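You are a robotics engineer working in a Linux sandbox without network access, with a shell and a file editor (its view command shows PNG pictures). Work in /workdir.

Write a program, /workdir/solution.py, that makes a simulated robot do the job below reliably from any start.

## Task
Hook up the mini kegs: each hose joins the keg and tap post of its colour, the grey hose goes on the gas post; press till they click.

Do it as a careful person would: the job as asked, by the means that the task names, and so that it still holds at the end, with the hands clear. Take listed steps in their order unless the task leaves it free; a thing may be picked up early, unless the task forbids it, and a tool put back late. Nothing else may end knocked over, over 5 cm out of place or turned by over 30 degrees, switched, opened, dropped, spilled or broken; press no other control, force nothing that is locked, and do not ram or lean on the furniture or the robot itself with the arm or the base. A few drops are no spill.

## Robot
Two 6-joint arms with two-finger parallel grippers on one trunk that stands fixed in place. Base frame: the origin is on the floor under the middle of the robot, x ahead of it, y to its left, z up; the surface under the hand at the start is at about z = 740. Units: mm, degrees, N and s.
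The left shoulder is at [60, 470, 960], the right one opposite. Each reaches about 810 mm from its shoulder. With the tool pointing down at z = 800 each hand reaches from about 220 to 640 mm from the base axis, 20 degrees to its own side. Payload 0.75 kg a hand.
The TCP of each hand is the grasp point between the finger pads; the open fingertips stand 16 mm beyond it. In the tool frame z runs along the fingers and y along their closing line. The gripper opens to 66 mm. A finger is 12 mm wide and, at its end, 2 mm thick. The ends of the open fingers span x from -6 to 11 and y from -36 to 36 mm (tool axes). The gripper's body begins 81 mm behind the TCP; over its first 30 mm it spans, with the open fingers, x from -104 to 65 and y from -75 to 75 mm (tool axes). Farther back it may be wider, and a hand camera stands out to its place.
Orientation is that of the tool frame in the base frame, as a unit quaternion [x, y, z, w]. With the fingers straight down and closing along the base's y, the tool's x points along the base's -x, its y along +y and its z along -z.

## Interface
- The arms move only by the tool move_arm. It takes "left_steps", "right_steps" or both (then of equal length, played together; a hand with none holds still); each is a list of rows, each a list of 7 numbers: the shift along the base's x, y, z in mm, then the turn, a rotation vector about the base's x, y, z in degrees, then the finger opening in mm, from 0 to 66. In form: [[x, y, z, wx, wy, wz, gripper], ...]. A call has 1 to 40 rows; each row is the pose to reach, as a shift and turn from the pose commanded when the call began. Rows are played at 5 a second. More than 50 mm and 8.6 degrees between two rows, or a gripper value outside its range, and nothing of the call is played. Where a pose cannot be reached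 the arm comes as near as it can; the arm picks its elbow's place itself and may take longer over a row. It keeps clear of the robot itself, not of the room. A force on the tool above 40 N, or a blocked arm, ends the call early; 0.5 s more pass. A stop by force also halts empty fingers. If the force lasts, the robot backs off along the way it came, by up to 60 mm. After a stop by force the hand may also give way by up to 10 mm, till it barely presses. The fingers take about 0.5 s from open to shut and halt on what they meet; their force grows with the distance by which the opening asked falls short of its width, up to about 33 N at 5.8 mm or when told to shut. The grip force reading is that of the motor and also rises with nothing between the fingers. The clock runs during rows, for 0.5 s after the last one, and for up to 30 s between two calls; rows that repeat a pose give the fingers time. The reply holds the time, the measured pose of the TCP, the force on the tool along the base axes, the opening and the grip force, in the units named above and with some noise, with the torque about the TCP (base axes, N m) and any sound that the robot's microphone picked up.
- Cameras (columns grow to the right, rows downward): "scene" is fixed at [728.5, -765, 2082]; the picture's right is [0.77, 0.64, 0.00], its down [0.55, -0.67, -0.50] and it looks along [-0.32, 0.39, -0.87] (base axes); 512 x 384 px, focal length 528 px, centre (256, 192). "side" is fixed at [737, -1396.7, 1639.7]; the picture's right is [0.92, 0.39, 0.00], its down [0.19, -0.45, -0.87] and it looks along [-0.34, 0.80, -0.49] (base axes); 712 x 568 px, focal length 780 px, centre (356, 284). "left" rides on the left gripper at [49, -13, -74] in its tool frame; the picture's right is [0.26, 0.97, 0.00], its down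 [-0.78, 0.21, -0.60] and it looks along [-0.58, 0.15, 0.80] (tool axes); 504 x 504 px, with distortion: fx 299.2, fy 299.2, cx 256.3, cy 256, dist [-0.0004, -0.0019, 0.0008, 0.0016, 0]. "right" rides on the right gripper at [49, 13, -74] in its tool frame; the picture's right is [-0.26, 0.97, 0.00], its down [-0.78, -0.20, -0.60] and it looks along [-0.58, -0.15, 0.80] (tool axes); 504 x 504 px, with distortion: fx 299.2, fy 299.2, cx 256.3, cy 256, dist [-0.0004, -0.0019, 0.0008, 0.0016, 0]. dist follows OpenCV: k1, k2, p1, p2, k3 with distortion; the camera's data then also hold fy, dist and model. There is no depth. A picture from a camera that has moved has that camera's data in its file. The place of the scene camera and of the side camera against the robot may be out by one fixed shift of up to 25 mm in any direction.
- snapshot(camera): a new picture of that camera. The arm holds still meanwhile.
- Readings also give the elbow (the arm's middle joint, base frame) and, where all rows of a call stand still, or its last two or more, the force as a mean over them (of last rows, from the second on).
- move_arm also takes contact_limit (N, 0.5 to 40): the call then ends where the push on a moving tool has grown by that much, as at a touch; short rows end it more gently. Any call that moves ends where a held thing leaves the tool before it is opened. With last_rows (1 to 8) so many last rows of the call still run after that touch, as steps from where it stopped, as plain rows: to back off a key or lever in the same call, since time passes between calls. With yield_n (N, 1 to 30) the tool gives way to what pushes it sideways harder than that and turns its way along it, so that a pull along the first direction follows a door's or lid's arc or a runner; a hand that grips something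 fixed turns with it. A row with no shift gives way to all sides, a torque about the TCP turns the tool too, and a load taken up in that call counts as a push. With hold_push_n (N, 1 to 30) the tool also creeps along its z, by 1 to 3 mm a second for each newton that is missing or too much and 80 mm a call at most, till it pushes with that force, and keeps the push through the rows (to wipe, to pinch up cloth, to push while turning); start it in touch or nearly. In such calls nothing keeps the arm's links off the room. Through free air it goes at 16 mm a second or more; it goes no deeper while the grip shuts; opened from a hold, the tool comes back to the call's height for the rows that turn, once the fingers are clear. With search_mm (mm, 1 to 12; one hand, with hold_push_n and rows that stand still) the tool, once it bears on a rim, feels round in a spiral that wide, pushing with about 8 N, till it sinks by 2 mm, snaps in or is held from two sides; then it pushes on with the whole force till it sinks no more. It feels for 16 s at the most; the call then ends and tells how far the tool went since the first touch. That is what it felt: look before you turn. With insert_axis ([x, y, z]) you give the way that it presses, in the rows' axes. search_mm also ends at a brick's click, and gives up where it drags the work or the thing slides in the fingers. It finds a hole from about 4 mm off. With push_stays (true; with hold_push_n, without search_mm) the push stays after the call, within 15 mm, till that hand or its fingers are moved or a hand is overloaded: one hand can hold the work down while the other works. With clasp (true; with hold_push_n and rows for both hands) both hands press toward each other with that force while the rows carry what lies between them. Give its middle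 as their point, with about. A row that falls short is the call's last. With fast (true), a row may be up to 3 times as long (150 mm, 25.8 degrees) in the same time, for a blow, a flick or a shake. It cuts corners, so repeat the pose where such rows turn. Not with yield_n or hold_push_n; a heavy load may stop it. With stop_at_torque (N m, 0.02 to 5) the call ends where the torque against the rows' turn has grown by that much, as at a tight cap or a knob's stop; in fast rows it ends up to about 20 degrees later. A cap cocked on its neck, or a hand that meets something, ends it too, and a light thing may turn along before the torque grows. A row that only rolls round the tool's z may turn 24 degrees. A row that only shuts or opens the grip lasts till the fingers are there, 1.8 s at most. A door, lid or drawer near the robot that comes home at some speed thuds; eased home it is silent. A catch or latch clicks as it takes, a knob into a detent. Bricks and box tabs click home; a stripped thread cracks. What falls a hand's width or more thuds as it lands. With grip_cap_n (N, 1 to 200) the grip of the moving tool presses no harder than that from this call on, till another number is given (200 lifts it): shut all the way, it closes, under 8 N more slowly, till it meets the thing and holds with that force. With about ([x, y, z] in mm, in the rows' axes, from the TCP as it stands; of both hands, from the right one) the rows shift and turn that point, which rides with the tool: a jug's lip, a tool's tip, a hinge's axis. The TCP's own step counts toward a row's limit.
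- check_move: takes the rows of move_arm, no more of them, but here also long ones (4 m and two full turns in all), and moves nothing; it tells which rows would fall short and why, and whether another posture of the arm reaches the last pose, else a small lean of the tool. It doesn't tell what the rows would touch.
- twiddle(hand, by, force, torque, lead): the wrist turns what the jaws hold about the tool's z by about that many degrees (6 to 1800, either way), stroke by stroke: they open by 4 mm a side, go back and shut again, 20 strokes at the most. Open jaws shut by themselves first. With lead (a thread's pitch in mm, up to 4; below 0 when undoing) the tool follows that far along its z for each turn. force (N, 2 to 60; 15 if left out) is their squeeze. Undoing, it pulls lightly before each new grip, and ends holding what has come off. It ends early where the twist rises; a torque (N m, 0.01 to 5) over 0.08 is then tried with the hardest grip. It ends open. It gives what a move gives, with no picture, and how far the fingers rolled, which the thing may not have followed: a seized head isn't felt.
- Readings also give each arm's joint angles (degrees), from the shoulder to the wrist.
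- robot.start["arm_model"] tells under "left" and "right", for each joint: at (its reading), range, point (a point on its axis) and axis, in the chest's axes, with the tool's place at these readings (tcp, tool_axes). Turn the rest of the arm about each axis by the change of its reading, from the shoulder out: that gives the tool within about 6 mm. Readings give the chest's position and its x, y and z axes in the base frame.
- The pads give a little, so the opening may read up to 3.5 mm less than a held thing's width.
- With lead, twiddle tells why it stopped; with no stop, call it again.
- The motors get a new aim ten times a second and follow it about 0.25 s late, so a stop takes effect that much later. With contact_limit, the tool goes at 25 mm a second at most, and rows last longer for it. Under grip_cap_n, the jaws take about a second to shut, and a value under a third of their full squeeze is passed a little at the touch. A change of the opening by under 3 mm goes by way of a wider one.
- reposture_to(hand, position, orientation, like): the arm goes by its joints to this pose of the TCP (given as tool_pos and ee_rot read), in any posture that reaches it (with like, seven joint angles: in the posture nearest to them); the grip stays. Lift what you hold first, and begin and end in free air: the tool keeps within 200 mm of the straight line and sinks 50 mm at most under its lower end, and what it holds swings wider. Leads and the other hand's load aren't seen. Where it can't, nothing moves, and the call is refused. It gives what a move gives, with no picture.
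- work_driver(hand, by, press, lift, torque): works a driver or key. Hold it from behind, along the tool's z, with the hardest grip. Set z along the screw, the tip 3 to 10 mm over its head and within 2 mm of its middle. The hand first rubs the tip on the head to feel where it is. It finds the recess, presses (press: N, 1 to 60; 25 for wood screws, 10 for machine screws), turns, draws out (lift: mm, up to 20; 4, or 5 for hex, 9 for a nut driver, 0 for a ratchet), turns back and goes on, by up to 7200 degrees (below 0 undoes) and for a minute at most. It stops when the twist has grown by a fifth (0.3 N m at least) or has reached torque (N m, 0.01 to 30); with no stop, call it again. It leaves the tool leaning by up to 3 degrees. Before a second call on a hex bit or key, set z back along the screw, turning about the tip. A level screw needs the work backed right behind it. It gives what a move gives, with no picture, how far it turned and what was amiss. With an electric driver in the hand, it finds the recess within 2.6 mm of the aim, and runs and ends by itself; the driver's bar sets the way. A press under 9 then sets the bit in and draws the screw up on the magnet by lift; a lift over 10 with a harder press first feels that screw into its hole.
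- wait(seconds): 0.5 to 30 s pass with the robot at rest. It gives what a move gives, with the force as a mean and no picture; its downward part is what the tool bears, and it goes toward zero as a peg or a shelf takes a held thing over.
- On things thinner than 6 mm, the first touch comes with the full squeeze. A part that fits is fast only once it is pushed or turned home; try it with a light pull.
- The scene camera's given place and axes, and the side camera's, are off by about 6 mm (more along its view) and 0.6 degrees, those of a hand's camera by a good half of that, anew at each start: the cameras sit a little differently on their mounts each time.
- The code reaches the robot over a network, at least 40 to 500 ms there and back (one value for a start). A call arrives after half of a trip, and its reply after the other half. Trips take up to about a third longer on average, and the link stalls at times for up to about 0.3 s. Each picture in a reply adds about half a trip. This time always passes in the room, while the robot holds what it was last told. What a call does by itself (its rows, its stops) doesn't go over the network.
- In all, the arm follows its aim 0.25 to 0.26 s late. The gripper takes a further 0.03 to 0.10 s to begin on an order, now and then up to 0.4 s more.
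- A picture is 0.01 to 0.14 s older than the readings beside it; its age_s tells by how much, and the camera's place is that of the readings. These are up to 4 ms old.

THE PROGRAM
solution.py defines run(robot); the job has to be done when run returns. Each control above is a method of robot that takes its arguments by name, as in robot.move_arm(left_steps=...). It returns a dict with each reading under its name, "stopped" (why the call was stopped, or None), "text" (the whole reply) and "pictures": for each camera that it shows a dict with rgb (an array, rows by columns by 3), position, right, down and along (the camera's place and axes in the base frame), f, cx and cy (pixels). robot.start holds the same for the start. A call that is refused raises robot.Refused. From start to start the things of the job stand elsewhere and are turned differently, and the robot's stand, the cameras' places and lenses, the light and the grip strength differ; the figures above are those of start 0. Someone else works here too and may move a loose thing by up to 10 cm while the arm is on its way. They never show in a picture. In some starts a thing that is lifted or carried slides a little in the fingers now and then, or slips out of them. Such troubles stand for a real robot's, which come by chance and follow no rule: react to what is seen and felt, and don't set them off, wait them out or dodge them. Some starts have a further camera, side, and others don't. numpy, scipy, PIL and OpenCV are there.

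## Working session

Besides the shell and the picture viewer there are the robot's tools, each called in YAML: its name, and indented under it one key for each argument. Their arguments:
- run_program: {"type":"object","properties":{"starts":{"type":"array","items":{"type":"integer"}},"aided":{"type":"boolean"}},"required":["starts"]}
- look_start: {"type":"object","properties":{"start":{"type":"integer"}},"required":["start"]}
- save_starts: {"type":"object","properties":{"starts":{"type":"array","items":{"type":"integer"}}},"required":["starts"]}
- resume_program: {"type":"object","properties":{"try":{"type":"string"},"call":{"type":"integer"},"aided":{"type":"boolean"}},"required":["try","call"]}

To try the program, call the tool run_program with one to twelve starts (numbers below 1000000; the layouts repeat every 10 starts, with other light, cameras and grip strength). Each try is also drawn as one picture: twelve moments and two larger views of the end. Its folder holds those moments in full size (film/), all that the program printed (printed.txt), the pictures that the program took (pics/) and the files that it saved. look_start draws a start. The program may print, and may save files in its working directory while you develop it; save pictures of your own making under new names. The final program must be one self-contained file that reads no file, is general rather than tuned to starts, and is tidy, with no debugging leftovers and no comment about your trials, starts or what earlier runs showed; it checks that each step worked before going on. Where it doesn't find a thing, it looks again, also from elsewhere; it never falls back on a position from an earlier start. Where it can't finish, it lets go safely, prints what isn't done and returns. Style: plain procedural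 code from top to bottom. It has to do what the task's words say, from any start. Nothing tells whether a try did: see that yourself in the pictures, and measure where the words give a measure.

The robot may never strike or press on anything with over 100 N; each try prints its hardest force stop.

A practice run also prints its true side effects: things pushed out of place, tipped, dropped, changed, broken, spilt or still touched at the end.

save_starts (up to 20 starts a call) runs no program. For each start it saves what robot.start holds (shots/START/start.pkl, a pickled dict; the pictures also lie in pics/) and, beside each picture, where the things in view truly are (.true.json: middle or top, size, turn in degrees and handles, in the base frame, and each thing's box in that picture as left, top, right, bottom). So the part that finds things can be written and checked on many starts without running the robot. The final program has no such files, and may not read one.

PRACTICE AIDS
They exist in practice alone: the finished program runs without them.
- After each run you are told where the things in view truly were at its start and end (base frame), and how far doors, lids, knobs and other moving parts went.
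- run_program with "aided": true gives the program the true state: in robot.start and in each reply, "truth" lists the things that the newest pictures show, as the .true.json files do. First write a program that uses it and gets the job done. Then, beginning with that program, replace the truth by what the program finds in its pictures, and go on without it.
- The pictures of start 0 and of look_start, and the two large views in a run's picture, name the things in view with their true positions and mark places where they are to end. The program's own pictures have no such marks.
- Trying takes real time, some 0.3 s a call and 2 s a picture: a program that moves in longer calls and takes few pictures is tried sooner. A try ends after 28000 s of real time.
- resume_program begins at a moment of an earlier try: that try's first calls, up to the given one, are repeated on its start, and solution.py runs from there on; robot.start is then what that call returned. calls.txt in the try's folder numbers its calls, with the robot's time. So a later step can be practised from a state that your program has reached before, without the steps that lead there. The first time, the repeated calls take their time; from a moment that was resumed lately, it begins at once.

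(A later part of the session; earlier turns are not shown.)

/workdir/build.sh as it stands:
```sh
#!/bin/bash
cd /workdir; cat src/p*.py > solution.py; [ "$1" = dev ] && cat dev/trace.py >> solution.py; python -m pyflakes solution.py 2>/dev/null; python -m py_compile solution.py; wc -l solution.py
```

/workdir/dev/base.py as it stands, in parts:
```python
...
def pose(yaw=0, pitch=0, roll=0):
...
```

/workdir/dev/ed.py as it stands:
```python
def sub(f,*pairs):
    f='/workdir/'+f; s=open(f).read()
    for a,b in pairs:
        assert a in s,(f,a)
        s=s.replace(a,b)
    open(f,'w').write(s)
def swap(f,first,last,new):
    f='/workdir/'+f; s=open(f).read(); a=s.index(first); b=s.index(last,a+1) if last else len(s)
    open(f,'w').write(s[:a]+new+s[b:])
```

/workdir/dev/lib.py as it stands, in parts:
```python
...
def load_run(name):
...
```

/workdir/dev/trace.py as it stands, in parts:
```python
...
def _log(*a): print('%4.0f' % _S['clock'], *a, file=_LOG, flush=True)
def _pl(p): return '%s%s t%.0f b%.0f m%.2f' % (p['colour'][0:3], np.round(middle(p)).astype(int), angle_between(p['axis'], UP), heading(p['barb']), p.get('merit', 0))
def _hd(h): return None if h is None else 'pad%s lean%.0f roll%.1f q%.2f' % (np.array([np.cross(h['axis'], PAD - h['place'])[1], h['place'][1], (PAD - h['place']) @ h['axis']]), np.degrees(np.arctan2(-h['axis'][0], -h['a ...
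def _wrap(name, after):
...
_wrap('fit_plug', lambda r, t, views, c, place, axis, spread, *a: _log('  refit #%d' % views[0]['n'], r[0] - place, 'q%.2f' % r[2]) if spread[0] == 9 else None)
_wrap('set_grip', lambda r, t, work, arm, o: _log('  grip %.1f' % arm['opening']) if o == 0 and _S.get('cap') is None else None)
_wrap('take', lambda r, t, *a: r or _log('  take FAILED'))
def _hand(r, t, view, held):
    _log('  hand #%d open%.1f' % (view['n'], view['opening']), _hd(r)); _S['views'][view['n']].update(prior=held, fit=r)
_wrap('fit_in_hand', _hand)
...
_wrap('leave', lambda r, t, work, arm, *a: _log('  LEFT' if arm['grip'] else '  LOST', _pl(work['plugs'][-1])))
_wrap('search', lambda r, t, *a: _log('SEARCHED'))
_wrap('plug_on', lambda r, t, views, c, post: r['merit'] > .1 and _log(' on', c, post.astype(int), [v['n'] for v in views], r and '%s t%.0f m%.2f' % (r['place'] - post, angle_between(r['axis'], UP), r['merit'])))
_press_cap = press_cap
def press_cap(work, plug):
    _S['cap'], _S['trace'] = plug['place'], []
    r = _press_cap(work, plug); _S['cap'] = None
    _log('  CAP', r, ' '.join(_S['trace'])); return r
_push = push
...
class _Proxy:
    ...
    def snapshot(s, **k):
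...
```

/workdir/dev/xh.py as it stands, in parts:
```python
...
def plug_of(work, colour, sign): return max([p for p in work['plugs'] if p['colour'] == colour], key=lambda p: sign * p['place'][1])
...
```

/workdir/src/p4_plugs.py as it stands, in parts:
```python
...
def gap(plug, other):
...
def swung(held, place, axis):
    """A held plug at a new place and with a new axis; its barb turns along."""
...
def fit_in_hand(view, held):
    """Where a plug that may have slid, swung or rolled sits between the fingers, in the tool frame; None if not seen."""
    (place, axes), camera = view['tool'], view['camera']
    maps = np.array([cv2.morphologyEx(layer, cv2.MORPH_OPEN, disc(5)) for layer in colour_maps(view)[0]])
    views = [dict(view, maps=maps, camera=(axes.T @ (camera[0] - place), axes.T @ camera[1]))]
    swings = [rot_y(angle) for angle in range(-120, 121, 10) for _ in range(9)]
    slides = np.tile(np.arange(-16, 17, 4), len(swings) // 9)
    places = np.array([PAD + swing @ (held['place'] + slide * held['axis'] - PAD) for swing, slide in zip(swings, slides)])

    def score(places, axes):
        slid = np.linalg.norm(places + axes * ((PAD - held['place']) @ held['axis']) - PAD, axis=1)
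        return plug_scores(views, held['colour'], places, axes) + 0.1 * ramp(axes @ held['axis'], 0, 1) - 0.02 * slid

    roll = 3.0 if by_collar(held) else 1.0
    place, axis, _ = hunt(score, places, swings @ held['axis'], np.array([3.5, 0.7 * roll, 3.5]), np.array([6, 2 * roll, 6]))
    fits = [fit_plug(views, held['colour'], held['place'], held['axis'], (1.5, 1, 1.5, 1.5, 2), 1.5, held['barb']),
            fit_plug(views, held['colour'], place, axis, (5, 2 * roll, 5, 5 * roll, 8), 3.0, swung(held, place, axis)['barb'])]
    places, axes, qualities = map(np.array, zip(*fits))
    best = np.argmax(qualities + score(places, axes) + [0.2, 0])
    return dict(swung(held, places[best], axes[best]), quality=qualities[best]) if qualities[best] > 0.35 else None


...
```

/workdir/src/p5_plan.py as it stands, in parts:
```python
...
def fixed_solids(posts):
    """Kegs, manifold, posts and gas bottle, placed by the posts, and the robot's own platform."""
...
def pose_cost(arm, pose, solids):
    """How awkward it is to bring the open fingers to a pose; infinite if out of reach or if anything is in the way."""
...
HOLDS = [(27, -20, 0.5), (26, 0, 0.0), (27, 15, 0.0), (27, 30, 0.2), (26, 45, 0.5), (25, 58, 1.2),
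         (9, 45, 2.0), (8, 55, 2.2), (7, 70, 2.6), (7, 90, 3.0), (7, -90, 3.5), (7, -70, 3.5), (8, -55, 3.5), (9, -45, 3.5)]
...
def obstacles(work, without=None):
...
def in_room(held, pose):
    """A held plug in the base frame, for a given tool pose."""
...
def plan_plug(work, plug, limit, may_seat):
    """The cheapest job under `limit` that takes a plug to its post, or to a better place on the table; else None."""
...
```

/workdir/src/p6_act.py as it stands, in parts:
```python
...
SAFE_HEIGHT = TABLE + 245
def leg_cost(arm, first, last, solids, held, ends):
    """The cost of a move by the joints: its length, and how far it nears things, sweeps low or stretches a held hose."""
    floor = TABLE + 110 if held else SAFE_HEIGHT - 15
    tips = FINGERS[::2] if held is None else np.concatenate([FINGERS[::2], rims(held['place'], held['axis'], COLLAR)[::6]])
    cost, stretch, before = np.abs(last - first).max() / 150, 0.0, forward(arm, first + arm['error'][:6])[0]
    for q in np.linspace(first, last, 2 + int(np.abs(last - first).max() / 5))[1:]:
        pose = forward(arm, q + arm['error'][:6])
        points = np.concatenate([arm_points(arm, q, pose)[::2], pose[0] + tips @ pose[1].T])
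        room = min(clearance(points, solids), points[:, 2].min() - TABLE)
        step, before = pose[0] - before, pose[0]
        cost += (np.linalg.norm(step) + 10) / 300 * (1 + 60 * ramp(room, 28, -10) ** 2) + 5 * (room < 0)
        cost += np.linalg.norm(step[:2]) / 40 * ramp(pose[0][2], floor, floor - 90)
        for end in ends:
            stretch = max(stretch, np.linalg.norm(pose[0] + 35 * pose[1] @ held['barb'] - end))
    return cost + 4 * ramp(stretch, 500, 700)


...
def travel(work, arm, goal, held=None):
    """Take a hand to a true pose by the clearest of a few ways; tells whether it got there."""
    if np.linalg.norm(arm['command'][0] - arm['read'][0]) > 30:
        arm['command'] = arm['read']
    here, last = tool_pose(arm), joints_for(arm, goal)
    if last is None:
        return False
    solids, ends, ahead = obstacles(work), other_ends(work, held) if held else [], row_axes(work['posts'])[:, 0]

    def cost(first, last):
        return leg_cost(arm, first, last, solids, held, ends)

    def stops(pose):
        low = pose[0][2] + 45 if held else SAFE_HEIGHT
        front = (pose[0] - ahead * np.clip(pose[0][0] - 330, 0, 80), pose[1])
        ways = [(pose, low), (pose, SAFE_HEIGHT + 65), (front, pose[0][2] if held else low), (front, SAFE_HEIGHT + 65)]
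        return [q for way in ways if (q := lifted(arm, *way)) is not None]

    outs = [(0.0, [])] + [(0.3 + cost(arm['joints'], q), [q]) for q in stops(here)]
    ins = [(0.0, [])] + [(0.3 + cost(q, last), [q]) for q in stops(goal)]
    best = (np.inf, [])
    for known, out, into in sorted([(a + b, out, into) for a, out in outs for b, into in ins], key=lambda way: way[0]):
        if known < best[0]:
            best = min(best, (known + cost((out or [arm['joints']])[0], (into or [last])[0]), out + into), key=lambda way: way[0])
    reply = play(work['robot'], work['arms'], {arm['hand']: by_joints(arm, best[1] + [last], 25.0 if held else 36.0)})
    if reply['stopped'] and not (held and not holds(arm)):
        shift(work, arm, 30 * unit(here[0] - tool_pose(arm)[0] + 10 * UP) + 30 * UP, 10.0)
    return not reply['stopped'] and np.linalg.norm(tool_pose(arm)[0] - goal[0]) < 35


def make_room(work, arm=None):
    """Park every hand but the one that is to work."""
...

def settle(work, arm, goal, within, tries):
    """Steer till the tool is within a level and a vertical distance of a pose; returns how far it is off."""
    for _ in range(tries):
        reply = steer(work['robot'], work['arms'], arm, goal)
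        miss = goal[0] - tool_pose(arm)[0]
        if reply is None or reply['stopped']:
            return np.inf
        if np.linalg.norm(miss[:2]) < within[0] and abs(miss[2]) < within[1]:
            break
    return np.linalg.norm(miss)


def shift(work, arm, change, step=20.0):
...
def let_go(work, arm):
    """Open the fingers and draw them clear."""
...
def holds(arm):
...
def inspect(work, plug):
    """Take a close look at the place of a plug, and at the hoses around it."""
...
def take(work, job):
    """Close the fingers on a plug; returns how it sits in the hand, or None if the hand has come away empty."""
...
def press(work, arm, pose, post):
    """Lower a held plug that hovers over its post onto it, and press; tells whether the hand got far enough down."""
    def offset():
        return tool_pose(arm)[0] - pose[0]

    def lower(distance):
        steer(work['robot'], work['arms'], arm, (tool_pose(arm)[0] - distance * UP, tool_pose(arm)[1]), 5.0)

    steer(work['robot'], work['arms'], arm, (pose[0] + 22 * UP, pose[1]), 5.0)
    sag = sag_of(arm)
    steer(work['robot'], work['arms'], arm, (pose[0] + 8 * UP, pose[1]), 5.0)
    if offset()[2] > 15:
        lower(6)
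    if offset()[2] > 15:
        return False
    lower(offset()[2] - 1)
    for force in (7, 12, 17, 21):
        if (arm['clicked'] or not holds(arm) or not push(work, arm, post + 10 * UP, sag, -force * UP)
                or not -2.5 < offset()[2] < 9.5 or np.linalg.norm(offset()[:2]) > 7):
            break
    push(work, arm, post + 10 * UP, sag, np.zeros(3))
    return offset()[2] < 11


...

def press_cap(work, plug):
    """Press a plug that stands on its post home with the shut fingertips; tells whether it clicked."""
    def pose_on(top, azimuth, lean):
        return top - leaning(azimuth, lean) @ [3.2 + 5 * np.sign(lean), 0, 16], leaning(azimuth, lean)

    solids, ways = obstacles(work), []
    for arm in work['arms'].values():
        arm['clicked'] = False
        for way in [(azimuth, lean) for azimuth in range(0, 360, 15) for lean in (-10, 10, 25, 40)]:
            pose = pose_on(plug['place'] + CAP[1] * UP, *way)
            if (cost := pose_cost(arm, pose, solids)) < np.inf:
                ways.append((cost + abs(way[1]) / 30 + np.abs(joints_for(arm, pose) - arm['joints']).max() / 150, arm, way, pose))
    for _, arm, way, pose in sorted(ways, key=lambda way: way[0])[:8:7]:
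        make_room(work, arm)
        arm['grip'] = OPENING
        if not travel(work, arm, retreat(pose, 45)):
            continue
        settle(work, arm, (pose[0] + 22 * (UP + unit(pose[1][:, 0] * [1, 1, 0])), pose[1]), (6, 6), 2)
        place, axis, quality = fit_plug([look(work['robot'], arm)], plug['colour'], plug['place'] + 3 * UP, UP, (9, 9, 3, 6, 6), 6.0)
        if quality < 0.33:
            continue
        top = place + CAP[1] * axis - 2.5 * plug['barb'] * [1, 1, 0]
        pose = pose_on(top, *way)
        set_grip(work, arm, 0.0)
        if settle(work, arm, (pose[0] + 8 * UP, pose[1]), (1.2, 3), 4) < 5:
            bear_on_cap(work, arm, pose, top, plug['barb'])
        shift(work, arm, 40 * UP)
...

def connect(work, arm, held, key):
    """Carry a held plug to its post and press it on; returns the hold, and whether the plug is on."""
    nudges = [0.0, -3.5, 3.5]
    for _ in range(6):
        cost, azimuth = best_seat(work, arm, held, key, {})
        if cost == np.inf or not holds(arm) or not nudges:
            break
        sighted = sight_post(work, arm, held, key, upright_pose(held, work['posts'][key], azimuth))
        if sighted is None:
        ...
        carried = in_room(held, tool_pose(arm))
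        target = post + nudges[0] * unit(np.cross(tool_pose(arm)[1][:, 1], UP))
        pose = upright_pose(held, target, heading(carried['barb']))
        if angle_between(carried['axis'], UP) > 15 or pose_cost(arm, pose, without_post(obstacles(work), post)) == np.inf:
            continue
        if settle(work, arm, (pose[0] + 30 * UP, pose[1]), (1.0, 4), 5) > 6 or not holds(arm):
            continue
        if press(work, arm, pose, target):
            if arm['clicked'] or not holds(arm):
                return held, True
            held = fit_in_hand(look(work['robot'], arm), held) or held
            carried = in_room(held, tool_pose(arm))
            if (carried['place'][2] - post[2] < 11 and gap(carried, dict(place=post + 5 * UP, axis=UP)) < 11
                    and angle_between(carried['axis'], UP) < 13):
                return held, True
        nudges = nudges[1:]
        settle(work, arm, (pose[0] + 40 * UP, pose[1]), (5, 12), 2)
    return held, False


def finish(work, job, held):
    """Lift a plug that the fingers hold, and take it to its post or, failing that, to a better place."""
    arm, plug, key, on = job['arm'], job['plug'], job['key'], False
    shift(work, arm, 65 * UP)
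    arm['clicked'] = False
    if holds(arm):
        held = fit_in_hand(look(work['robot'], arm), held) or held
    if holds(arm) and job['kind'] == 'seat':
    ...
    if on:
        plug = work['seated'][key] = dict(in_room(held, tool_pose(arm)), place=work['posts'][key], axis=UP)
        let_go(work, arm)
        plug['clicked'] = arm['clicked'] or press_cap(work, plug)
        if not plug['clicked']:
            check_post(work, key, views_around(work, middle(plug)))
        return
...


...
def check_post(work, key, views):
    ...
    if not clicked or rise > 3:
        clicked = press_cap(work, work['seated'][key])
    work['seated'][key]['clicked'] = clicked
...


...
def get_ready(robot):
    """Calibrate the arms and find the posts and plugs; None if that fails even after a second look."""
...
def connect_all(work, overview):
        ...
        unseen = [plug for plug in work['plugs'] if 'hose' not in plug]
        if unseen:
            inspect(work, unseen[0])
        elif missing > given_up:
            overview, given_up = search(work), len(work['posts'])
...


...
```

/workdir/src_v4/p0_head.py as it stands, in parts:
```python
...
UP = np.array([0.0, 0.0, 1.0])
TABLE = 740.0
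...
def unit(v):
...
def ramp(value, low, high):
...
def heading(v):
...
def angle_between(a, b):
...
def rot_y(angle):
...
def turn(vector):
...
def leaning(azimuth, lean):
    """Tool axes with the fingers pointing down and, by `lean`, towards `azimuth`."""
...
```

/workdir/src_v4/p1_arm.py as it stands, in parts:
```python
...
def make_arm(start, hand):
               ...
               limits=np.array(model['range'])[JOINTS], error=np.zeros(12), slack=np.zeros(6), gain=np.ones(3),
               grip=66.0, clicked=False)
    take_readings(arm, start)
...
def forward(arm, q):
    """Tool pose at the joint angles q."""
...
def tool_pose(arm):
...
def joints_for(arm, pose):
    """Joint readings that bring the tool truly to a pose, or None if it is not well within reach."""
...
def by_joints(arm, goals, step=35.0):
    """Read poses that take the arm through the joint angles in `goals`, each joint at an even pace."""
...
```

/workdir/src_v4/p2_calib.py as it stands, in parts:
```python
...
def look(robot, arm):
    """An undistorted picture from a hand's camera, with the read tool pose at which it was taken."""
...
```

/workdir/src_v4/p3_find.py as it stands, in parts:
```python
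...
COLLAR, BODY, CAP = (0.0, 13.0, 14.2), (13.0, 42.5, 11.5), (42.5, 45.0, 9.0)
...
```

```bash
cd /workdir && cp -r src src_v5 && python - <<'E'
import sys; sys.path.insert(0,'dev')
from ed import *
sub('src/p4_plugs.py',
("""    return dict(swung(held, places[best], axes[best]), quality=qualities[best]) if qualities[best] > 0.35 else None
""","""    needed = 0.35 + 0.25 * ramp(angle_between(axes[best], held['axis']), 5, 12)
    return swung(held, places[best], axes[best]) if qualities[best] > needed else None
"""))
sub('src/p6_act.py',
("or not -2.5 < offset()[2] < 9.5 or","or not -2.5 < offset()[2] < 12.5 or"),
("""            if arm['clicked'] or not holds(arm):
                return held, True
            held = fit_in_hand(look(work['robot'], arm), held) or held
            carried = in_room(held, tool_pose(arm))
            if (carried['place'][2] - post[2] < 11 and gap(carried, dict(place=post + 5 * UP, axis=UP)) < 11
                    and angle_between(carried['axis'], UP) < 13):
                return held, True
""","""            seen = fit_in_hand(look(work['robot'], arm), held) if holds(arm) and not arm['clicked'] else None
            if seen is None or stands_on(in_room(seen, tool_pose(arm)), post):
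                return seen or held, True
            held = seen
"""),
('''def connect(work, arm, held, key):''','''def stands_on(plug, post):
    return plug['place'][2] - post[2] < 11 and gap(plug, dict(place=post + 5 * UP, axis=UP)) < 11 and angle_between(plug['axis'], UP) < 13


def connect(work, arm, held, key):'''),
('''def press_cap(work, plug):
    """Press a plug that stands on its post home with the shut fingertips; tells whether it clicked."""''',
'''def press_cap(work, plug, rise):
    """Press a plug that stands about `rise` too high on its post home with the shut fingertips; tells whether it clicked."""'''),
("plug['place'] + 3 * UP, UP, (9, 9, 3, 6, 6), 6.0)","plug['place'] + rise * UP, UP, (9, 9, 3, 6, 6), 6.0)"),
("""        plug = work['seated'][key] = dict(in_room(held, tool_pose(arm)), place=work['posts'][key], axis=UP)
        let_go(work, arm)
        plug['clicked'] = arm['clicked'] or press_cap(work, plug)
""","""        left, post = in_room(held, tool_pose(arm)), work['posts'][key]
        plug = work['seated'][key] = dict(left, place=post, axis=UP)
        let_go(work, arm)
        plug['clicked'] = arm['clicked'] or press_cap(work, plug, np.clip(left['place'][2] - post[2], 3, 9))
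"""),
("        clicked = press_cap(work, work['seated'][key])","        clicked = press_cap(work, work['seated'][key], max(rise, 3)) or (clicked and rise < 5)"),
('''"""The cost of a move by the joints: its length, and how far it nears things, sweeps low or stretches a held hose."""''',
 '''"""The cost of a move by the joints: its length, and how far it nears things, sweeps low, or stretches or wraps a held hose."""'''),
("""        for end in ends:
            stretch""","""        if held:
            cost += 2 * ramp(pose[1][2] @ held['barb'], 0.2, 0.7) * ramp(pose[1][2, 2], -0.85, -0.6)
        for end in ends:
            stretch"""),
("""(front, SAFE_HEIGHT + 65)]
        return""","""(front, SAFE_HEIGHT + 65)]
        if held and pose[1][2, 2] > -0.75:
            ways.append(((front[0], pose[1] @ rot_y(0.8 * heading(-pose[1][2, ::-2]))), pose[0][2] + 30))
        return"""))
sub('dev/trace.py',
("""def press_cap(work, plug):""","def press_cap(work, plug, rise):"),("r = _press_cap(work, plug);","r = _press_cap(work, plug, rise);"),
("_log('  CAP', r,","_log('  CAP', r, '%.0f' % rise,"),
(" q%.2f' % (np.array([np.cross(h['axis']","' % (np.array([np.cross(h['axis']"),(", h.get('quality', 0))",")"),
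("_hd(r)); _S['views']","_hd(r), 'q%.2f %.2f' % tuple(_S['q'][-2:])); _S['views']"),
("_wrap('set_grip',","_wrap('fit_plug', lambda r, t, *a: _S.update(q=_S.get('q', [0])[-1:] + [r[2]]))\n_wrap('set_grip',"))
E
cat > dev/t50.py <<'E'
exec(open('/workdir/dev/lib.py').read())
R=leaning(20,-70); a=heading(-R[2,::-2]); print(a,(R@rot_y(a))[:,2]); R=leaning(20,70); a=heading(-R[2,::-2]); print(a,(R@rot_y(.8*a))[:,2])
# replay the carry of 150
arms,posts,V=load_run('045_start150')
arm=arms['left']; work=dict(robot=None,arms=arms,posts=posts,fixed=fixed_solids(posts),plugs=[],seated={})
v0,v1=V[157],V[158]; held=v0['fit']
def fake(robot,arms,paths):
    out=[]
    for p,r in paths['left']: out.append('%s z%.1f b%.1f'%(p.astype(int),r[2,2],r[2]@held['barb']))
    print(len(out),'\n'.join(out[::3])); return dict(stopped=None)
play=fake
arm['joints']=joints_for(arm,v0['tool']); arm['read']=arm['command']=forward(arm,arm['joints']); print(arm['joints'],joints_for(arm,v1['tool']))
travel(work,arm,v1['tool'],held)
E
python dev/t50.py
```

```text
-70.00000000000001 [-0. -0. -1.]
70.0 [ 0.2  0.1 -1. ]
[ 68.4  55.   51.8 -28.7  72.9 126. ] [ 61.3  34.6  79.7 -73.3  72.5 -68.6]
45 [359 -27 825] z-0.9 b0.0
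[366 -17 846] z-0.9 b0.2
[371  -8 862] z-0.9 b0.3
[376   2 882] z-0.9 b0.4
[380  12 898] z-0.9 b0.5
[384  24 917] z-0.9 b0.5
[386  35 933] z-0.9 b0.5
[388  48 951] z-1.0 b0.4
[389  59 967] z-1.0 b0.4
[389  73 984] z-1.0 b0.3
[389  84 999] z-1.0 b0.2
[ 388   91 1008] z-1.0 b0.2
[420 110 984] z-0.9 b0.1
[449 118 975] z-0.7 b0.0
[469 105 975] z-0.4 b0.0
```

```bash
cd /workdir && cat dev/xh.py | head -40; cat xbuild.sh; grep -n "def mirrored" -A6 src/p2_calib.py; grep -n "def survey" -B8 -A16 src/p2_calib.py
```

```text
# ---- experiment helpers
def _strip(p): return {k: v for k, v in p.items() if k != 'views'}
def save_state(name, work, **extra):
    w = dict(work, robot=None, plugs=[_strip(p) for p in work['plugs']], seated={k: _strip(p) for k, p in work['seated'].items()})
    _pickle.dump((w, extra), open(f'/workdir/cache/{name}.pkl', 'wb'))
def load_state(name, robot):
    w, extra = _pickle.load(open(f'/workdir/cache/{name}.pkl', 'rb')); w['robot'] = robot; _S['work'] = w
    for a in w['arms'].values(): take_readings(a, robot.start)
    return w, extra
def plug_of(work, colour, sign): return max([p for p in work['plugs'] if p['colour'] == colour], key=lambda p: sign * p['place'][1])
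def load_work(run, robot, grips):
    import glob
    arms, posts, V = _pickle.load(open(glob.glob(f'/workdir/runs/{run}*/views.pkl')[0], 'rb'))
    for a in arms.values():
        take_readings(a, robot.start); a['command'] = a['read']; a['grip'] = grips[a['hand']]; a['clicked'] = False
    w = dict(robot=robot, arms=arms, posts=posts, fixed=fixed_solids(posts), plugs=[], seated={}, failed=[], stood=[], slid=[], fetched=[], refused=[])
    _S['work'] = w
    return w, V
def _run(robot): experiment(robot)
#!/bin/bash
cd /workdir; cat src/p*.py dev/trace.py dev/xh.py dev/$1.py > solution.py; python -m py_compile solution.py
189:def mirrored(arm, x, y, z, azimuth, lean):
190-    side = np.sign(arm['shoulder'][1])
191-    return np.array([x, side * y, z], float), leaning(side * azimuth, lean)
192-
193-
194-def survey(robot, arms):
195-    """Pictures of the whole table by both hands, which keep out of step so as to stay apart."""
186-    return np.median(np.abs(residuals(values))) < 1.0
187-
188-
189-def mirrored(arm, x, y, z, azimuth, lean):
190-    side = np.sign(arm['shoulder'][1])
191-    return np.array([x, side * y, z], float), leaning(side * azimuth, lean)
192-
193-
194:def survey(robot, arms):
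195-    """Pictures of the whole table by both hands, which keep out of step so as to stay apart."""
196-    views = []
197-    for k in range(len(SURVEY)):
198-        spots = dict(left=SURVEY[k], right=SURVEY[(k + 4) % len(SURVEY)])
199-        play(robot, arms, {hand: by_joints(arm, [joints_for(arm, mirrored(arm, *spots[hand]))]) for hand, arm in arms.items()})
200-        views += [look(robot, arm) for arm in arms.values()]
201-    return views
202-
```

```bash
cd /workdir && python - <<'E'
import sys; sys.path.insert(0,'dev')
from ed import *
sub('src/p1_arm.py',("grip=66.0, clicked=False)","grip=66.0, clicked=False, snagged=None)"))
sub('src/p6_act.py',
("""    if reply['stopped'] and not (held and not holds(arm)):
        shift(work, arm, 30 * unit(here[0] - tool_pose(arm)[0] + 10 * UP) + 30 * UP, 10.0)
""","""    if reply['stopped'] and not (held and not holds(arm)):
        shift(work, arm, 30 * unit(here[0] - tool_pose(arm)[0] + 10 * UP) + (30 if held else 10) * UP, 10.0)
    if not held and 'force' in str(reply['stopped']):
        arm['snagged'] = here[0]
"""),
('''def settle(work, arm, goal, within, tries):''','''def shed_hose(work, arm):
    """Tip each end of a snagged hand's rail down in turn, so that a hose that has caught on it slides off."""
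    spot = np.array([work['posts']['tap', 'red'][0] - 140, arm['snagged'][1], TABLE + 180])
    make_room(work, arm)
    for tip in (-75, 75, 0):
        poses = [(spot, leaning(azimuth, 0) @ turn([tip, 0, 0])) for azimuth in range(0, 360, 20)]
        ways = [(cost + np.abs(joints_for(arm, pose) - arm['joints']).max() / 60, pose) for pose in poses
                if (cost := pose_cost(arm, pose, obstacles(work))) < np.inf]
        if ways and travel(work, arm, min(ways, key=lambda way: way[0])[1]):
            for change in (-40, 40, -40, 40):
                shift(work, arm, change * tool_pose(arm)[1][:, 0], 40.0)
    arm['snagged'] = None


def settle(work, arm, goal, within, tries):'''),
("""        if unseen:
            inspect(work, unseen[0])
""","""        snagged = [arm for arm in work['arms'].values() if arm['snagged'] is not None]
        if snagged:
            shed_hose(work, snagged[0])
        elif unseen:
            inspect(work, unseen[0])
"""))
sub('dev/trace.py',("_wrap('search',","_wrap('shed_hose', lambda r, t, work, arm: _log('SHED', arm['hand']))\n_wrap('search',"))
E
cat > dev/x6.py <<'E'
def shot(robot, name):
    cv2.imwrite(name + '.jpg', robot.snapshot(camera='scene')['pictures']['scene']['rgb'][..., ::-1])
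def experiment(robot):
    global travel
    work = get_ready(robot); arm = work['arms']['left']
    inspect(work, plug_of(work, 'yellow', 1)); plug = plug_of(work, 'yellow', 1); key = ('keg', 'yellow')
    HOLDS[:] = [(25, 58, 0), (26, 45, 1.5)]
    job = plan_plug(work, plug, 30, True); _log(job['kind'], job['grasp'])
    held = take(work, job); work['plugs'] = [p for p in work['plugs'] if p is not plug]
    shift(work, arm, 65 * UP)
    post = work['posts'][key]
    down = (np.array([400, post[1], 990.]), leaning(-30, 0)); flat = (np.array([400, post[1], 990.]), leaning(-30, 68))
    travel(work, arm, down, held)
    qd, qf = joints_for(arm, down), joints_for(arm, flat); _log(qd, qf)
    def go(q, s): play(robot, work['arms'], {'left': by_joints(arm, [np.r_[q[:5], s]], 25.0)})
    go(qd, -160); go(qf, -160); shot(robot, 'a0'); go(qf, 160); shot(robot, 'a1'); go(qd, 160); go(qd, qd[5]); shot(robot, 'a2')
    held, on = connect(work, arm, held, key); shot(robot, 'a3')
    let_go(work, arm); make_room(work); shot(robot, 'a4')
    _log('snagged', arm['snagged'])
    if arm['snagged'] is None: arm['snagged'] = post
    inner, n = travel, [5]
    def travel(*a):
        shot(robot, 'a%d' % n[0]); n[0] += 1
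        return inner(*a)
    shed_hose(work, arm); make_room(work); shot(robot, 'a%d' % n[0])
E
./xbuild.sh x6
```

```text
(no output)
```

run_program:
  starts: [145]
  aided: true

```text
start 145: the program ran to its end; ended at 217 s after 93 calls; force stops 0; side effects: none; picture: runs/046_start145/film.png
truly, at the start (base frame, mm): yellow hose middle [280.0, -115.0, 749.0]; yellow hose plug middle [311.0, 178.0, 762.0], turned 25.0 degrees; yellow hose plug middle [304.0, -378.0, 762.0], turned -109.0 degrees; red hose middle [395.0, -34.0, 751.0]; red hose plug middle [372.0, 247.0, 762.0], turned 90.0 degrees; red hose plug middle [408.0, -287.0, 762.0], turned -42.0 degrees; blue hose middle [455.0, 59.0, 753.0]; blue hose plug middle [358.0, 290.0, 762.0], turned 101.0 degrees; blue hose plug middle [450.0, -248.0, 762.0], turned 178.0 degrees; grey gas hose middle [519.0, -472.0, 801.0]; grey hose plug middle [425.0, -395.0, 762.0], turned 100.0 degrees
truly, at the end (base frame, mm): yellow hose middle [418.0, -46.0, 798.0]; yellow hose plug middle [529.0, 91.0, 944.0], turned -105.0 degrees; yellow hose plug middle [278.0, -288.0, 753.0], turned -86.0 degrees; red hose middle [395.0, -34.0, 751.0]; red hose plug middle [372.0, 247.0, 762.0], turned 90.0 degrees; red hose plug middle [408.0, -287.0, 762.0], turned -42.0 degrees; blue hose middle [455.0, 59.0, 753.0]; blue hose plug middle [358.0, 290.0, 762.0], turned 101.0 degrees; blue hose plug middle [450.0, -248.0, 762.0], turned 178.0 degrees; grey gas hose middle [519.0, -472.0, 801.0]; grey hose plug middle [425.0, -395.0, 762.0], turned 100.0 degrees
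```

```bash
cd /workdir && tail -12 runs/046_start145/dbg.txt | cut -c1-200; cat > dev/t51.py <<'E'
import cv2,glob,sys,numpy as np
fs=sorted(glob.glob(f'/workdir/runs/{sys.argv[1]}*/a?.jpg'))
ims=[cv2.resize(cv2.imread(f)[0:200,250:450],(300,300),interpolation=cv2.INTER_CUBIC) for f in fs]
ims+=[ims[0]*0]*(-len(ims)%5)
cv2.imwrite('/workdir/v/a.png',np.vstack([np.hstack(ims[i:i+5]) for i in range(0,len(ims),5)]))
E
python dev/t51.py 046
```

```text
  82   hoses yel n41 lead-10 w-29 c76;
  82 seat (26, 45, 180, 0)
 102   refit #23 [ 0.8 -0.2 -0.5] q0.97
 108   grip 22.9
 116 [49.  31.9 56.7 -2.2 90.9 18.9] [  58.8    8.   119.7 -117.4   28.3  130.2]
 156   hand #24 open22.9 pad[ 1.  -0.1 25.6] lean45 roll0.4 q0.40 0.60
 156   post [ 0.  -0.8  0.7] q0.64
 168   PRESS ON b164 12/4N<12,t2> 5/7N<5,t1> 5/8N<5,t1> 4/13N<5,t2> 3/17N<4,t2> 3/19N<3,t3> 3/1N<3,t3> [ 0.1 -0.3] n8
 168   hand #25 open22.9 None q0.28 0.48
 176 snagged None
 211 SHED left
 217 END real 215s pics 26 seated 0
```

View /workdir/v/a.png

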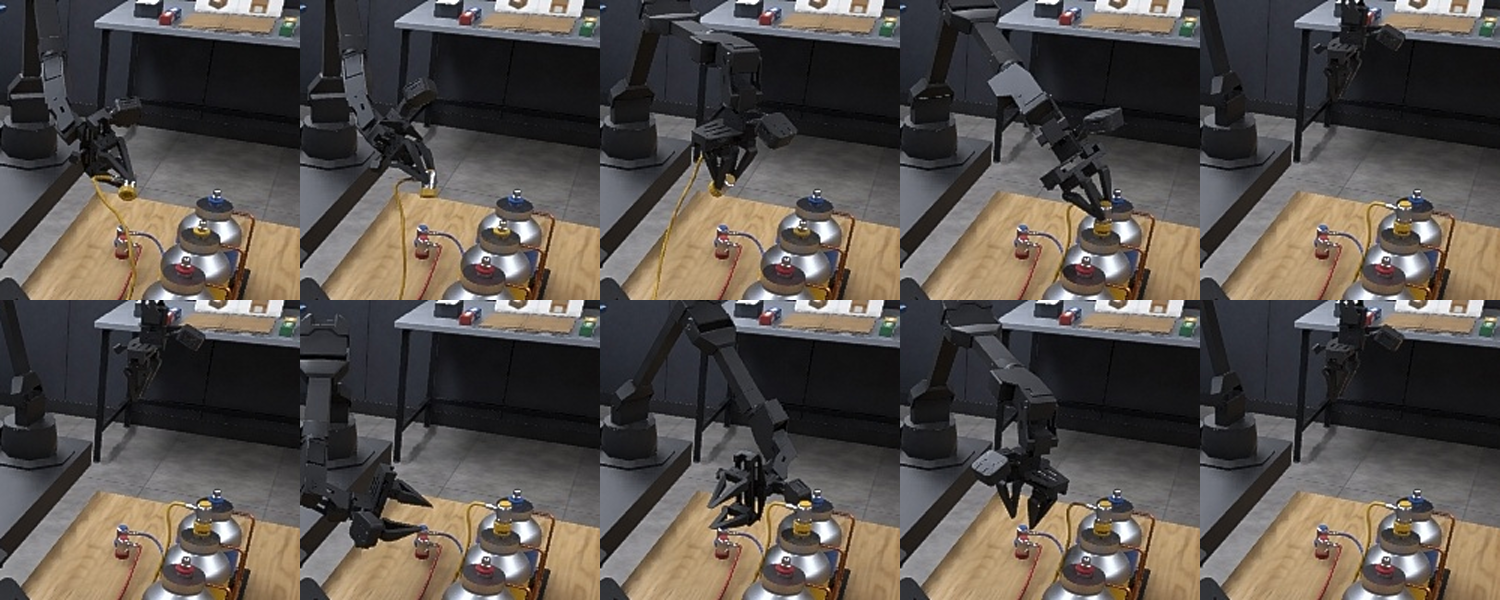

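```bash
cd /workdir && ./build.sh dev
```

```text
1984 solution.py
```

run_program:
  starts: [160,170,153,154,151,152]
  aided: true

```text
start 160: the program crashed; ended at 2101 s after 1205 calls; force stops 25, the hardest at 109 N; side effects: keg hose blue is still touched; keg hose blue b does not stay where it was left; picture: runs/047_start160/film.png
truly, at the start (base frame, mm): yellow hose middle [305.0, -104.0, 753.0]; yellow hose plug middle [301.0, 207.0, 763.0], turned -25.0 degrees; yellow hose plug middle [304.0, -352.0, 763.0], turned 31.0 degrees; red hose middle [299.0, 1.0, 757.0]; red hose plug middle [313.0, 250.0, 762.0], turned -124.0 degrees; red hose plug middle [320.0, -308.0, 763.0], turned 160.0 degrees; blue hose middle [407.0, -65.0, 752.0]; blue hose plug middle [379.0, 185.0, 762.0], turned 120.0 degrees; blue hose plug middle [377.0, -372.0, 764.0], turned 159.0 degrees; grey gas hose middle [432.0, -476.0, 806.0]; grey hose plug middle [347.0, -365.0, 766.0], turned 57.0 degrees
truly, at the end (base frame, mm): yellow hose middle [403.0, -159.0, 894.0]; yellow hose plug middle [480.0, 87.0, 941.0], turned -61.0 degrees; yellow hose plug middle [486.0, -305.0, 845.0], turned 158.0 degrees; red hose middle [418.0, -234.0, 825.0]; red hose plug middle [481.0, -43.0, 941.0], turned -55.0 degrees; red hose plug middle [335.0, -176.0, 756.0], turned -120.0 degrees; blue hose middle [381.0, -286.0, 1021.0]; blue hose plug middle [352.0, -195.0, 891.0], turned 33.0 degrees; blue hose plug middle [410.0, -255.0, 883.0], turned -7.0 degrees; grey gas hose middle [449.0, -416.0, 835.0]; grey hose plug middle [481.0, -378.0, 845.0], turned -122.0 degrees
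Traceback (most recent call last):
  File "solution.py", line 1980, in run
    try: _run(_Proxy(robot))
         ~~~~^^^^^^^^^^^^^^^
  File "solution.py", line 1887, in run
    connect_all(work, search(work) if attempt else None)
    ~~~~~~~~~~~^^^^^^^^^^^^^^^^^^^^^^^^^^^^^^^^^^^^^^^^^
  File "solution.py", line 1863, in connect_all
    inspect(work, unseen[0])
    ~~~~~~~^^^^^^^^^^^^^^^^^
  File "solution.py", line 1493, in inspect
    views = views_around(work, spot)
  File "solution.py", line 1483, in views_around
    view = view_from(work, arm, np.array([spot[0] + share * (x - spot[0]), spot[1] + share * y, height]), spot)
  File "solution.py", line 1468, in view_from
    if ways and travel(work, arm, min(ways, key=lambda way: way[0])[1]):
                ~~~~~~^^^^^^^^^^^^^^^^^^^^^^^^^^^^^^^^^^^^^^^^^^^^^^^^^
  File "solution.py", line 1907, in outer
    t = _time.process_time(); r = inner(*a, **k); after(r, _time.process_time() - t, *a, **k); return r
                                  ~~~~~^^^^^^^^^
  File "solution.py", line 1357, in travel
    reply = play(work['robot'], work['arms'], {arm['hand']: by_joints(arm, best[1] + [last], 25.0 if held else 36.0)})
  File "solution.py", line 1907, in outer
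    t = _time.process_time(); r = inner(*a, **k); after(r, _time.process_time() - t, *a, **k); return r
                                                  ~~~~~^^^^^^^^^^^^^^^^^^^^^^^^^^^^^^^^^^^^^^
  File "solution.py", line 1911, in _play
    if r['clock'] > 2100: raise RuntimeError('dev clock cap')
                          ^^^^^^^^^^^^^^^^^^^^^^^^^^^^^^^^^^^
RuntimeError: dev clock cap

start 170: the program crashed; ended at 2102 s after 865 calls; force stops 0; side effects: none; picture: runs/047_start170/film.png
truly, at the start (base frame, mm): yellow hose middle [305.0, -104.0, 753.0]; yellow hose plug middle [301.0, 207.0, 763.0], turned -25.0 degrees; yellow hose plug middle [304.0, -352.0, 763.0], turned 31.0 degrees; red hose middle [299.0, 1.0, 757.0]; red hose plug middle [313.0, 250.0, 762.0], turned -124.0 degrees; red hose plug middle [320.0, -308.0, 763.0], turned 160.0 degrees; blue hose middle [407.0, -65.0, 752.0]; blue hose plug middle [379.0, 185.0, 762.0], turned 120.0 degrees; blue hose plug middle [377.0, -372.0, 764.0], turned 159.0 degrees; grey gas hose middle [432.0, -476.0, 806.0]; grey hose plug middle [347.0, -365.0, 766.0], turned 57.0 degrees
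truly, at the end (base frame, mm): yellow hose middle [444.0, -138.0, 865.0]; yellow hose plug middle [481.0, 89.0, 941.0], turned -86.0 degrees; yellow hose plug middle [399.0, -308.0, 753.0], turned -6.0 degrees; red hose middle [323.0, -154.0, 831.0]; red hose plug middle [481.0, -37.0, 941.0], turned -126.0 degrees; red hose plug middle [415.0, -300.0, 775.0], turned 107.0 degrees; blue hose middle [399.0, -16.0, 848.0]; blue hose plug middle [483.0, 216.0, 941.0], turned -16.0 degrees; blue hose plug middle [480.0, -241.0, 846.0], turned -86.0 degrees; grey gas hose middle [438.0, -386.0, 835.0]; grey hose plug middle [426.0, -268.0, 769.0], turned 40.0 degrees
Traceback (most recent call last):
  File "solution.py", line 1980, in run
    try: _run(_Proxy(robot))
         ~~~~^^^^^^^^^^^^^^^
  File "solution.py", line 1887, in run
    connect_all(work, search(work) if attempt else None)
    ~~~~~~~~~~~^^^^^^^^^^^^^^^^^^^^^^^^^^^^^^^^^^^^^^^^^
  File "solution.py", line 1875, in connect_all
    inspect(work, job['plug'])
    ~~~~~~~^^^^^^^^^^^^^^^^^^^
  File "solution.py", line 1493, in inspect
    views = views_around(work, spot)
  File "solution.py", line 1483, in views_around
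    view = view_from(work, arm, np.array([spot[0] + share * (x - spot[0]), spot[1] + share * y, height]), spot)
  File "solution.py", line 1468, in view_from
    if ways and travel(work, arm, min(ways, key=lambda way: way[0])[1]):
                ~~~~~~^^^^^^^^^^^^^^^^^^^^^^^^^^^^^^^^^^^^^^^^^^^^^^^^^
  File "solution.py", line 1907, in outer
    t = _time.process_time(); r = inner(*a, **k); after(r, _time.process_time() - t, *a, **k); return r
                                  ~~~~~^^^^^^^^^
  File "solution.py", line 1357, in travel
    reply = play(work['robot'], work['arms'], {arm['hand']: by_joints(arm, best[1] + [last], 25.0 if held else 36.0)})
  File "solution.py", line 1907, in outer
    t = _time.process_time(); r = inner(*a, **k); after(r, _time.process_time() - t, *a, **k); return r
                                                  ~~~~~^^^^^^^^^^^^^^^^^^^^^^^^^^^^^^^^^^^^^^
  File "solution.py", line 1911, in _play
    if r['clock'] > 2100: raise RuntimeError('dev clock cap')
                          ^^^^^^^^^^^^^^^^^^^^^^^^^^^^^^^^^^^
RuntimeError: dev clock cap

start 153: the program ran to its end; ended at 919 s after 428 calls; force stops 0; side effects: none; picture: runs/047_start153/film.png
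truly, at the start (base frame, mm): yellow hose middle [311.0, -130.0, 754.0]; yellow hose plug middle [306.0, 178.0, 763.0], turned -32.0 degrees; yellow hose plug middle [312.0, -382.0, 762.0], turned 38.0 degrees; red hose middle [356.0, 92.0, 754.0]; red hose plug middle [305.0, 346.0, 762.0], turned -95.0 degrees; red hose plug middle [462.0, -202.0, 763.0], turned -153.0 degrees; blue hose middle [422.0, 4.0, 757.0]; blue hose plug middle [358.0, 289.0, 763.0], turned 79.0 degrees; blue hose plug middle [450.0, -257.0, 762.0], turned 5.0 degrees; grey gas hose middle [463.0, -397.0, 816.0]; grey hose plug middle [452.0, -301.0, 762.0], turned -123.0 degrees
truly, at the end (base frame, mm): yellow hose middle [499.0, -117.0, 897.0]; yellow hose plug middle [530.0, 92.0, 941.0], turned -110.0 degrees; yellow hose plug middle [534.0, -306.0, 845.0], turned -171.0 degrees; red hose middle [472.0, -34.0, 850.0]; red hose plug middle [531.0, -43.0, 941.0], turned -58.0 degrees; red hose plug middle [530.0, -169.0, 845.0], turned -100.0 degrees; blue hose middle [485.0, -27.0, 858.0]; blue hose plug middle [535.0, 215.0, 941.0], turned 3.0 degrees; blue hose plug middle [530.0, -241.0, 845.0], turned -76.0 degrees; grey gas hose middle [481.0, -446.0, 833.0]; grey hose plug middle [530.0, -379.0, 845.0], turned -105.0 degrees
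All plugs have clicked home.

start 154: the program ran to its end; ended at 1416 s after 551 calls; force stops 0; side effects: none; picture: runs/047_start154/film.png
truly, at the start (base frame, mm): yellow hose middle [371.0, -222.0, 752.0]; yellow hose plug middle [455.0, -46.0, 762.0], turned 162.0 degrees; yellow hose plug middle [275.0, -471.0, 762.0], turned 81.0 degrees; red hose middle [350.0, -154.0, 751.0]; red hose plug middle [367.0, 143.0, 762.0], turned 7.0 degrees; red hose plug middle [362.0, -413.0, 762.0], turned -113.0 degrees; blue hose middle [390.0, -193.0, 749.0]; blue hose plug middle [422.0, 78.0, 762.0], turned -40.0 degrees; blue hose plug middle [422.0, -475.0, 763.0], turned -151.0 degrees; grey gas hose middle [477.0, -480.0, 819.0]; grey hose plug middle [457.0, -389.0, 762.0], turned -150.0 degrees
truly, at the end (base frame, mm): yellow hose middle [455.0, -194.0, 835.0]; yellow hose plug middle [530.0, -9.0, 941.0], turned -110.0 degrees; yellow hose plug middle [531.0, -408.0, 845.0], turned -122.0 degrees; red hose middle [477.0, -122.0, 860.0]; red hose plug middle [536.0, -136.0, 941.0], turned 164.0 degrees; red hose plug middle [533.0, -267.0, 845.0], turned -145.0 degrees; blue hose middle [453.0, -115.0, 861.0]; blue hose plug middle [530.0, 120.0, 941.0], turned -89.0 degrees; blue hose plug middle [530.0, -340.0, 845.0], turned -93.0 degrees; grey gas hose middle [504.0, -531.0, 824.0]; grey hose plug middle [530.0, -478.0, 845.0], turned -120.0 degrees
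All plugs have clicked home.

start 151: the program ran to its end; ended at 697 s after 337 calls; force stops 0; side effects: none; picture: runs/047_start151/film.png
truly, at the start (base frame, mm): yellow hose middle [257.0, -33.0, 752.0]; yellow hose plug middle [304.0, 233.0, 762.0], turned -93.0 degrees; yellow hose plug middle [305.0, -327.0, 762.0], turned -129.0 degrees; red hose middle [385.0, 161.0, 750.0]; red hose plug middle [430.0, 357.0, 762.0], turned 163.0 degrees; red hose plug middle [362.0, -146.0, 762.0], turned -177.0 degrees; blue hose middle [394.0, 91.0, 755.0]; blue hose plug middle [354.0, 342.0, 762.0], turned 149.0 degrees; blue hose plug middle [445.0, -201.0, 762.0], turned -114.0 degrees; grey gas hose middle [477.0, -468.0, 800.0]; grey hose plug middle [332.0, -435.0, 762.0], turned 59.0 degrees
truly, at the end (base frame, mm): yellow hose middle [437.0, -59.0, 843.0]; yellow hose plug middle [530.0, 141.0, 941.0], turned -104.0 degrees; yellow hose plug middle [530.0, -261.0, 844.0], turned -75.0 degrees; red hose middle [417.0, -21.0, 821.0]; red hose plug middle [531.0, 13.0, 941.0], turned -126.0 degrees; red hose plug middle [530.0, -120.0, 845.0], turned -91.0 degrees; blue hose middle [463.0, 48.0, 851.0]; blue hose plug middle [534.0, 265.0, 941.0], turned -12.0 degrees; blue hose plug middle [530.0, -192.0, 845.0], turned -68.0 degrees; grey gas hose middle [480.0, -412.0, 831.0]; grey hose plug middle [530.0, -331.0, 845.0], turned -74.0 degrees
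All plugs have clicked home.

start 152: the program ran to its end; ended at 1345 s after 691 calls; force stops 4, the hardest at 46 N; side effects: none; picture: runs/047_start152/film.png
truly, at the start (base frame, mm): yellow hose middle [310.0, -6.0, 756.0]; yellow hose plug middle [304.0, 281.0, 762.0], turned -74.0 degrees; yellow hose plug middle [314.0, -280.0, 762.0], turned 85.0 degrees; red hose middle [325.0, 227.0, 749.0]; red hose plug middle [321.0, 504.0, 762.0], turned 5.0 degrees; red hose plug middle [362.0, 161.0, 762.0], turned 19.0 degrees; blue hose middle [382.0, 20.0, 752.0]; blue hose plug middle [420.0, 282.0, 762.0], turned -83.0 degrees; blue hose plug middle [465.0, -248.0, 762.0], turned -111.0 degrees; grey gas hose middle [507.0, -373.0, 800.0]; grey hose plug middle [409.0, -282.0, 762.0], turned 84.0 degrees
truly, at the end (base frame, mm): yellow hose middle [429.0, -15.0, 868.0]; yellow hose plug middle [531.0, 193.0, 941.0], turned -126.0 degrees; yellow hose plug middle [531.0, -209.0, 845.0], turned -97.0 degrees; red hose middle [442.0, -11.0, 823.0]; red hose plug middle [530.0, 62.0, 941.0], turned -121.0 degrees; red hose plug middle [530.0, -70.0, 845.0], turned -85.0 degrees; blue hose middle [476.0, 79.0, 868.0]; blue hose plug middle [531.0, 317.0, 941.0], turned -55.0 degrees; blue hose plug middle [536.0, -137.0, 846.0], turned 165.0 degrees; grey gas hose middle [486.0, -381.0, 834.0]; grey hose plug middle [532.0, -285.0, 845.0], turned -30.0 degrees
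All plugs have clicked home.
```

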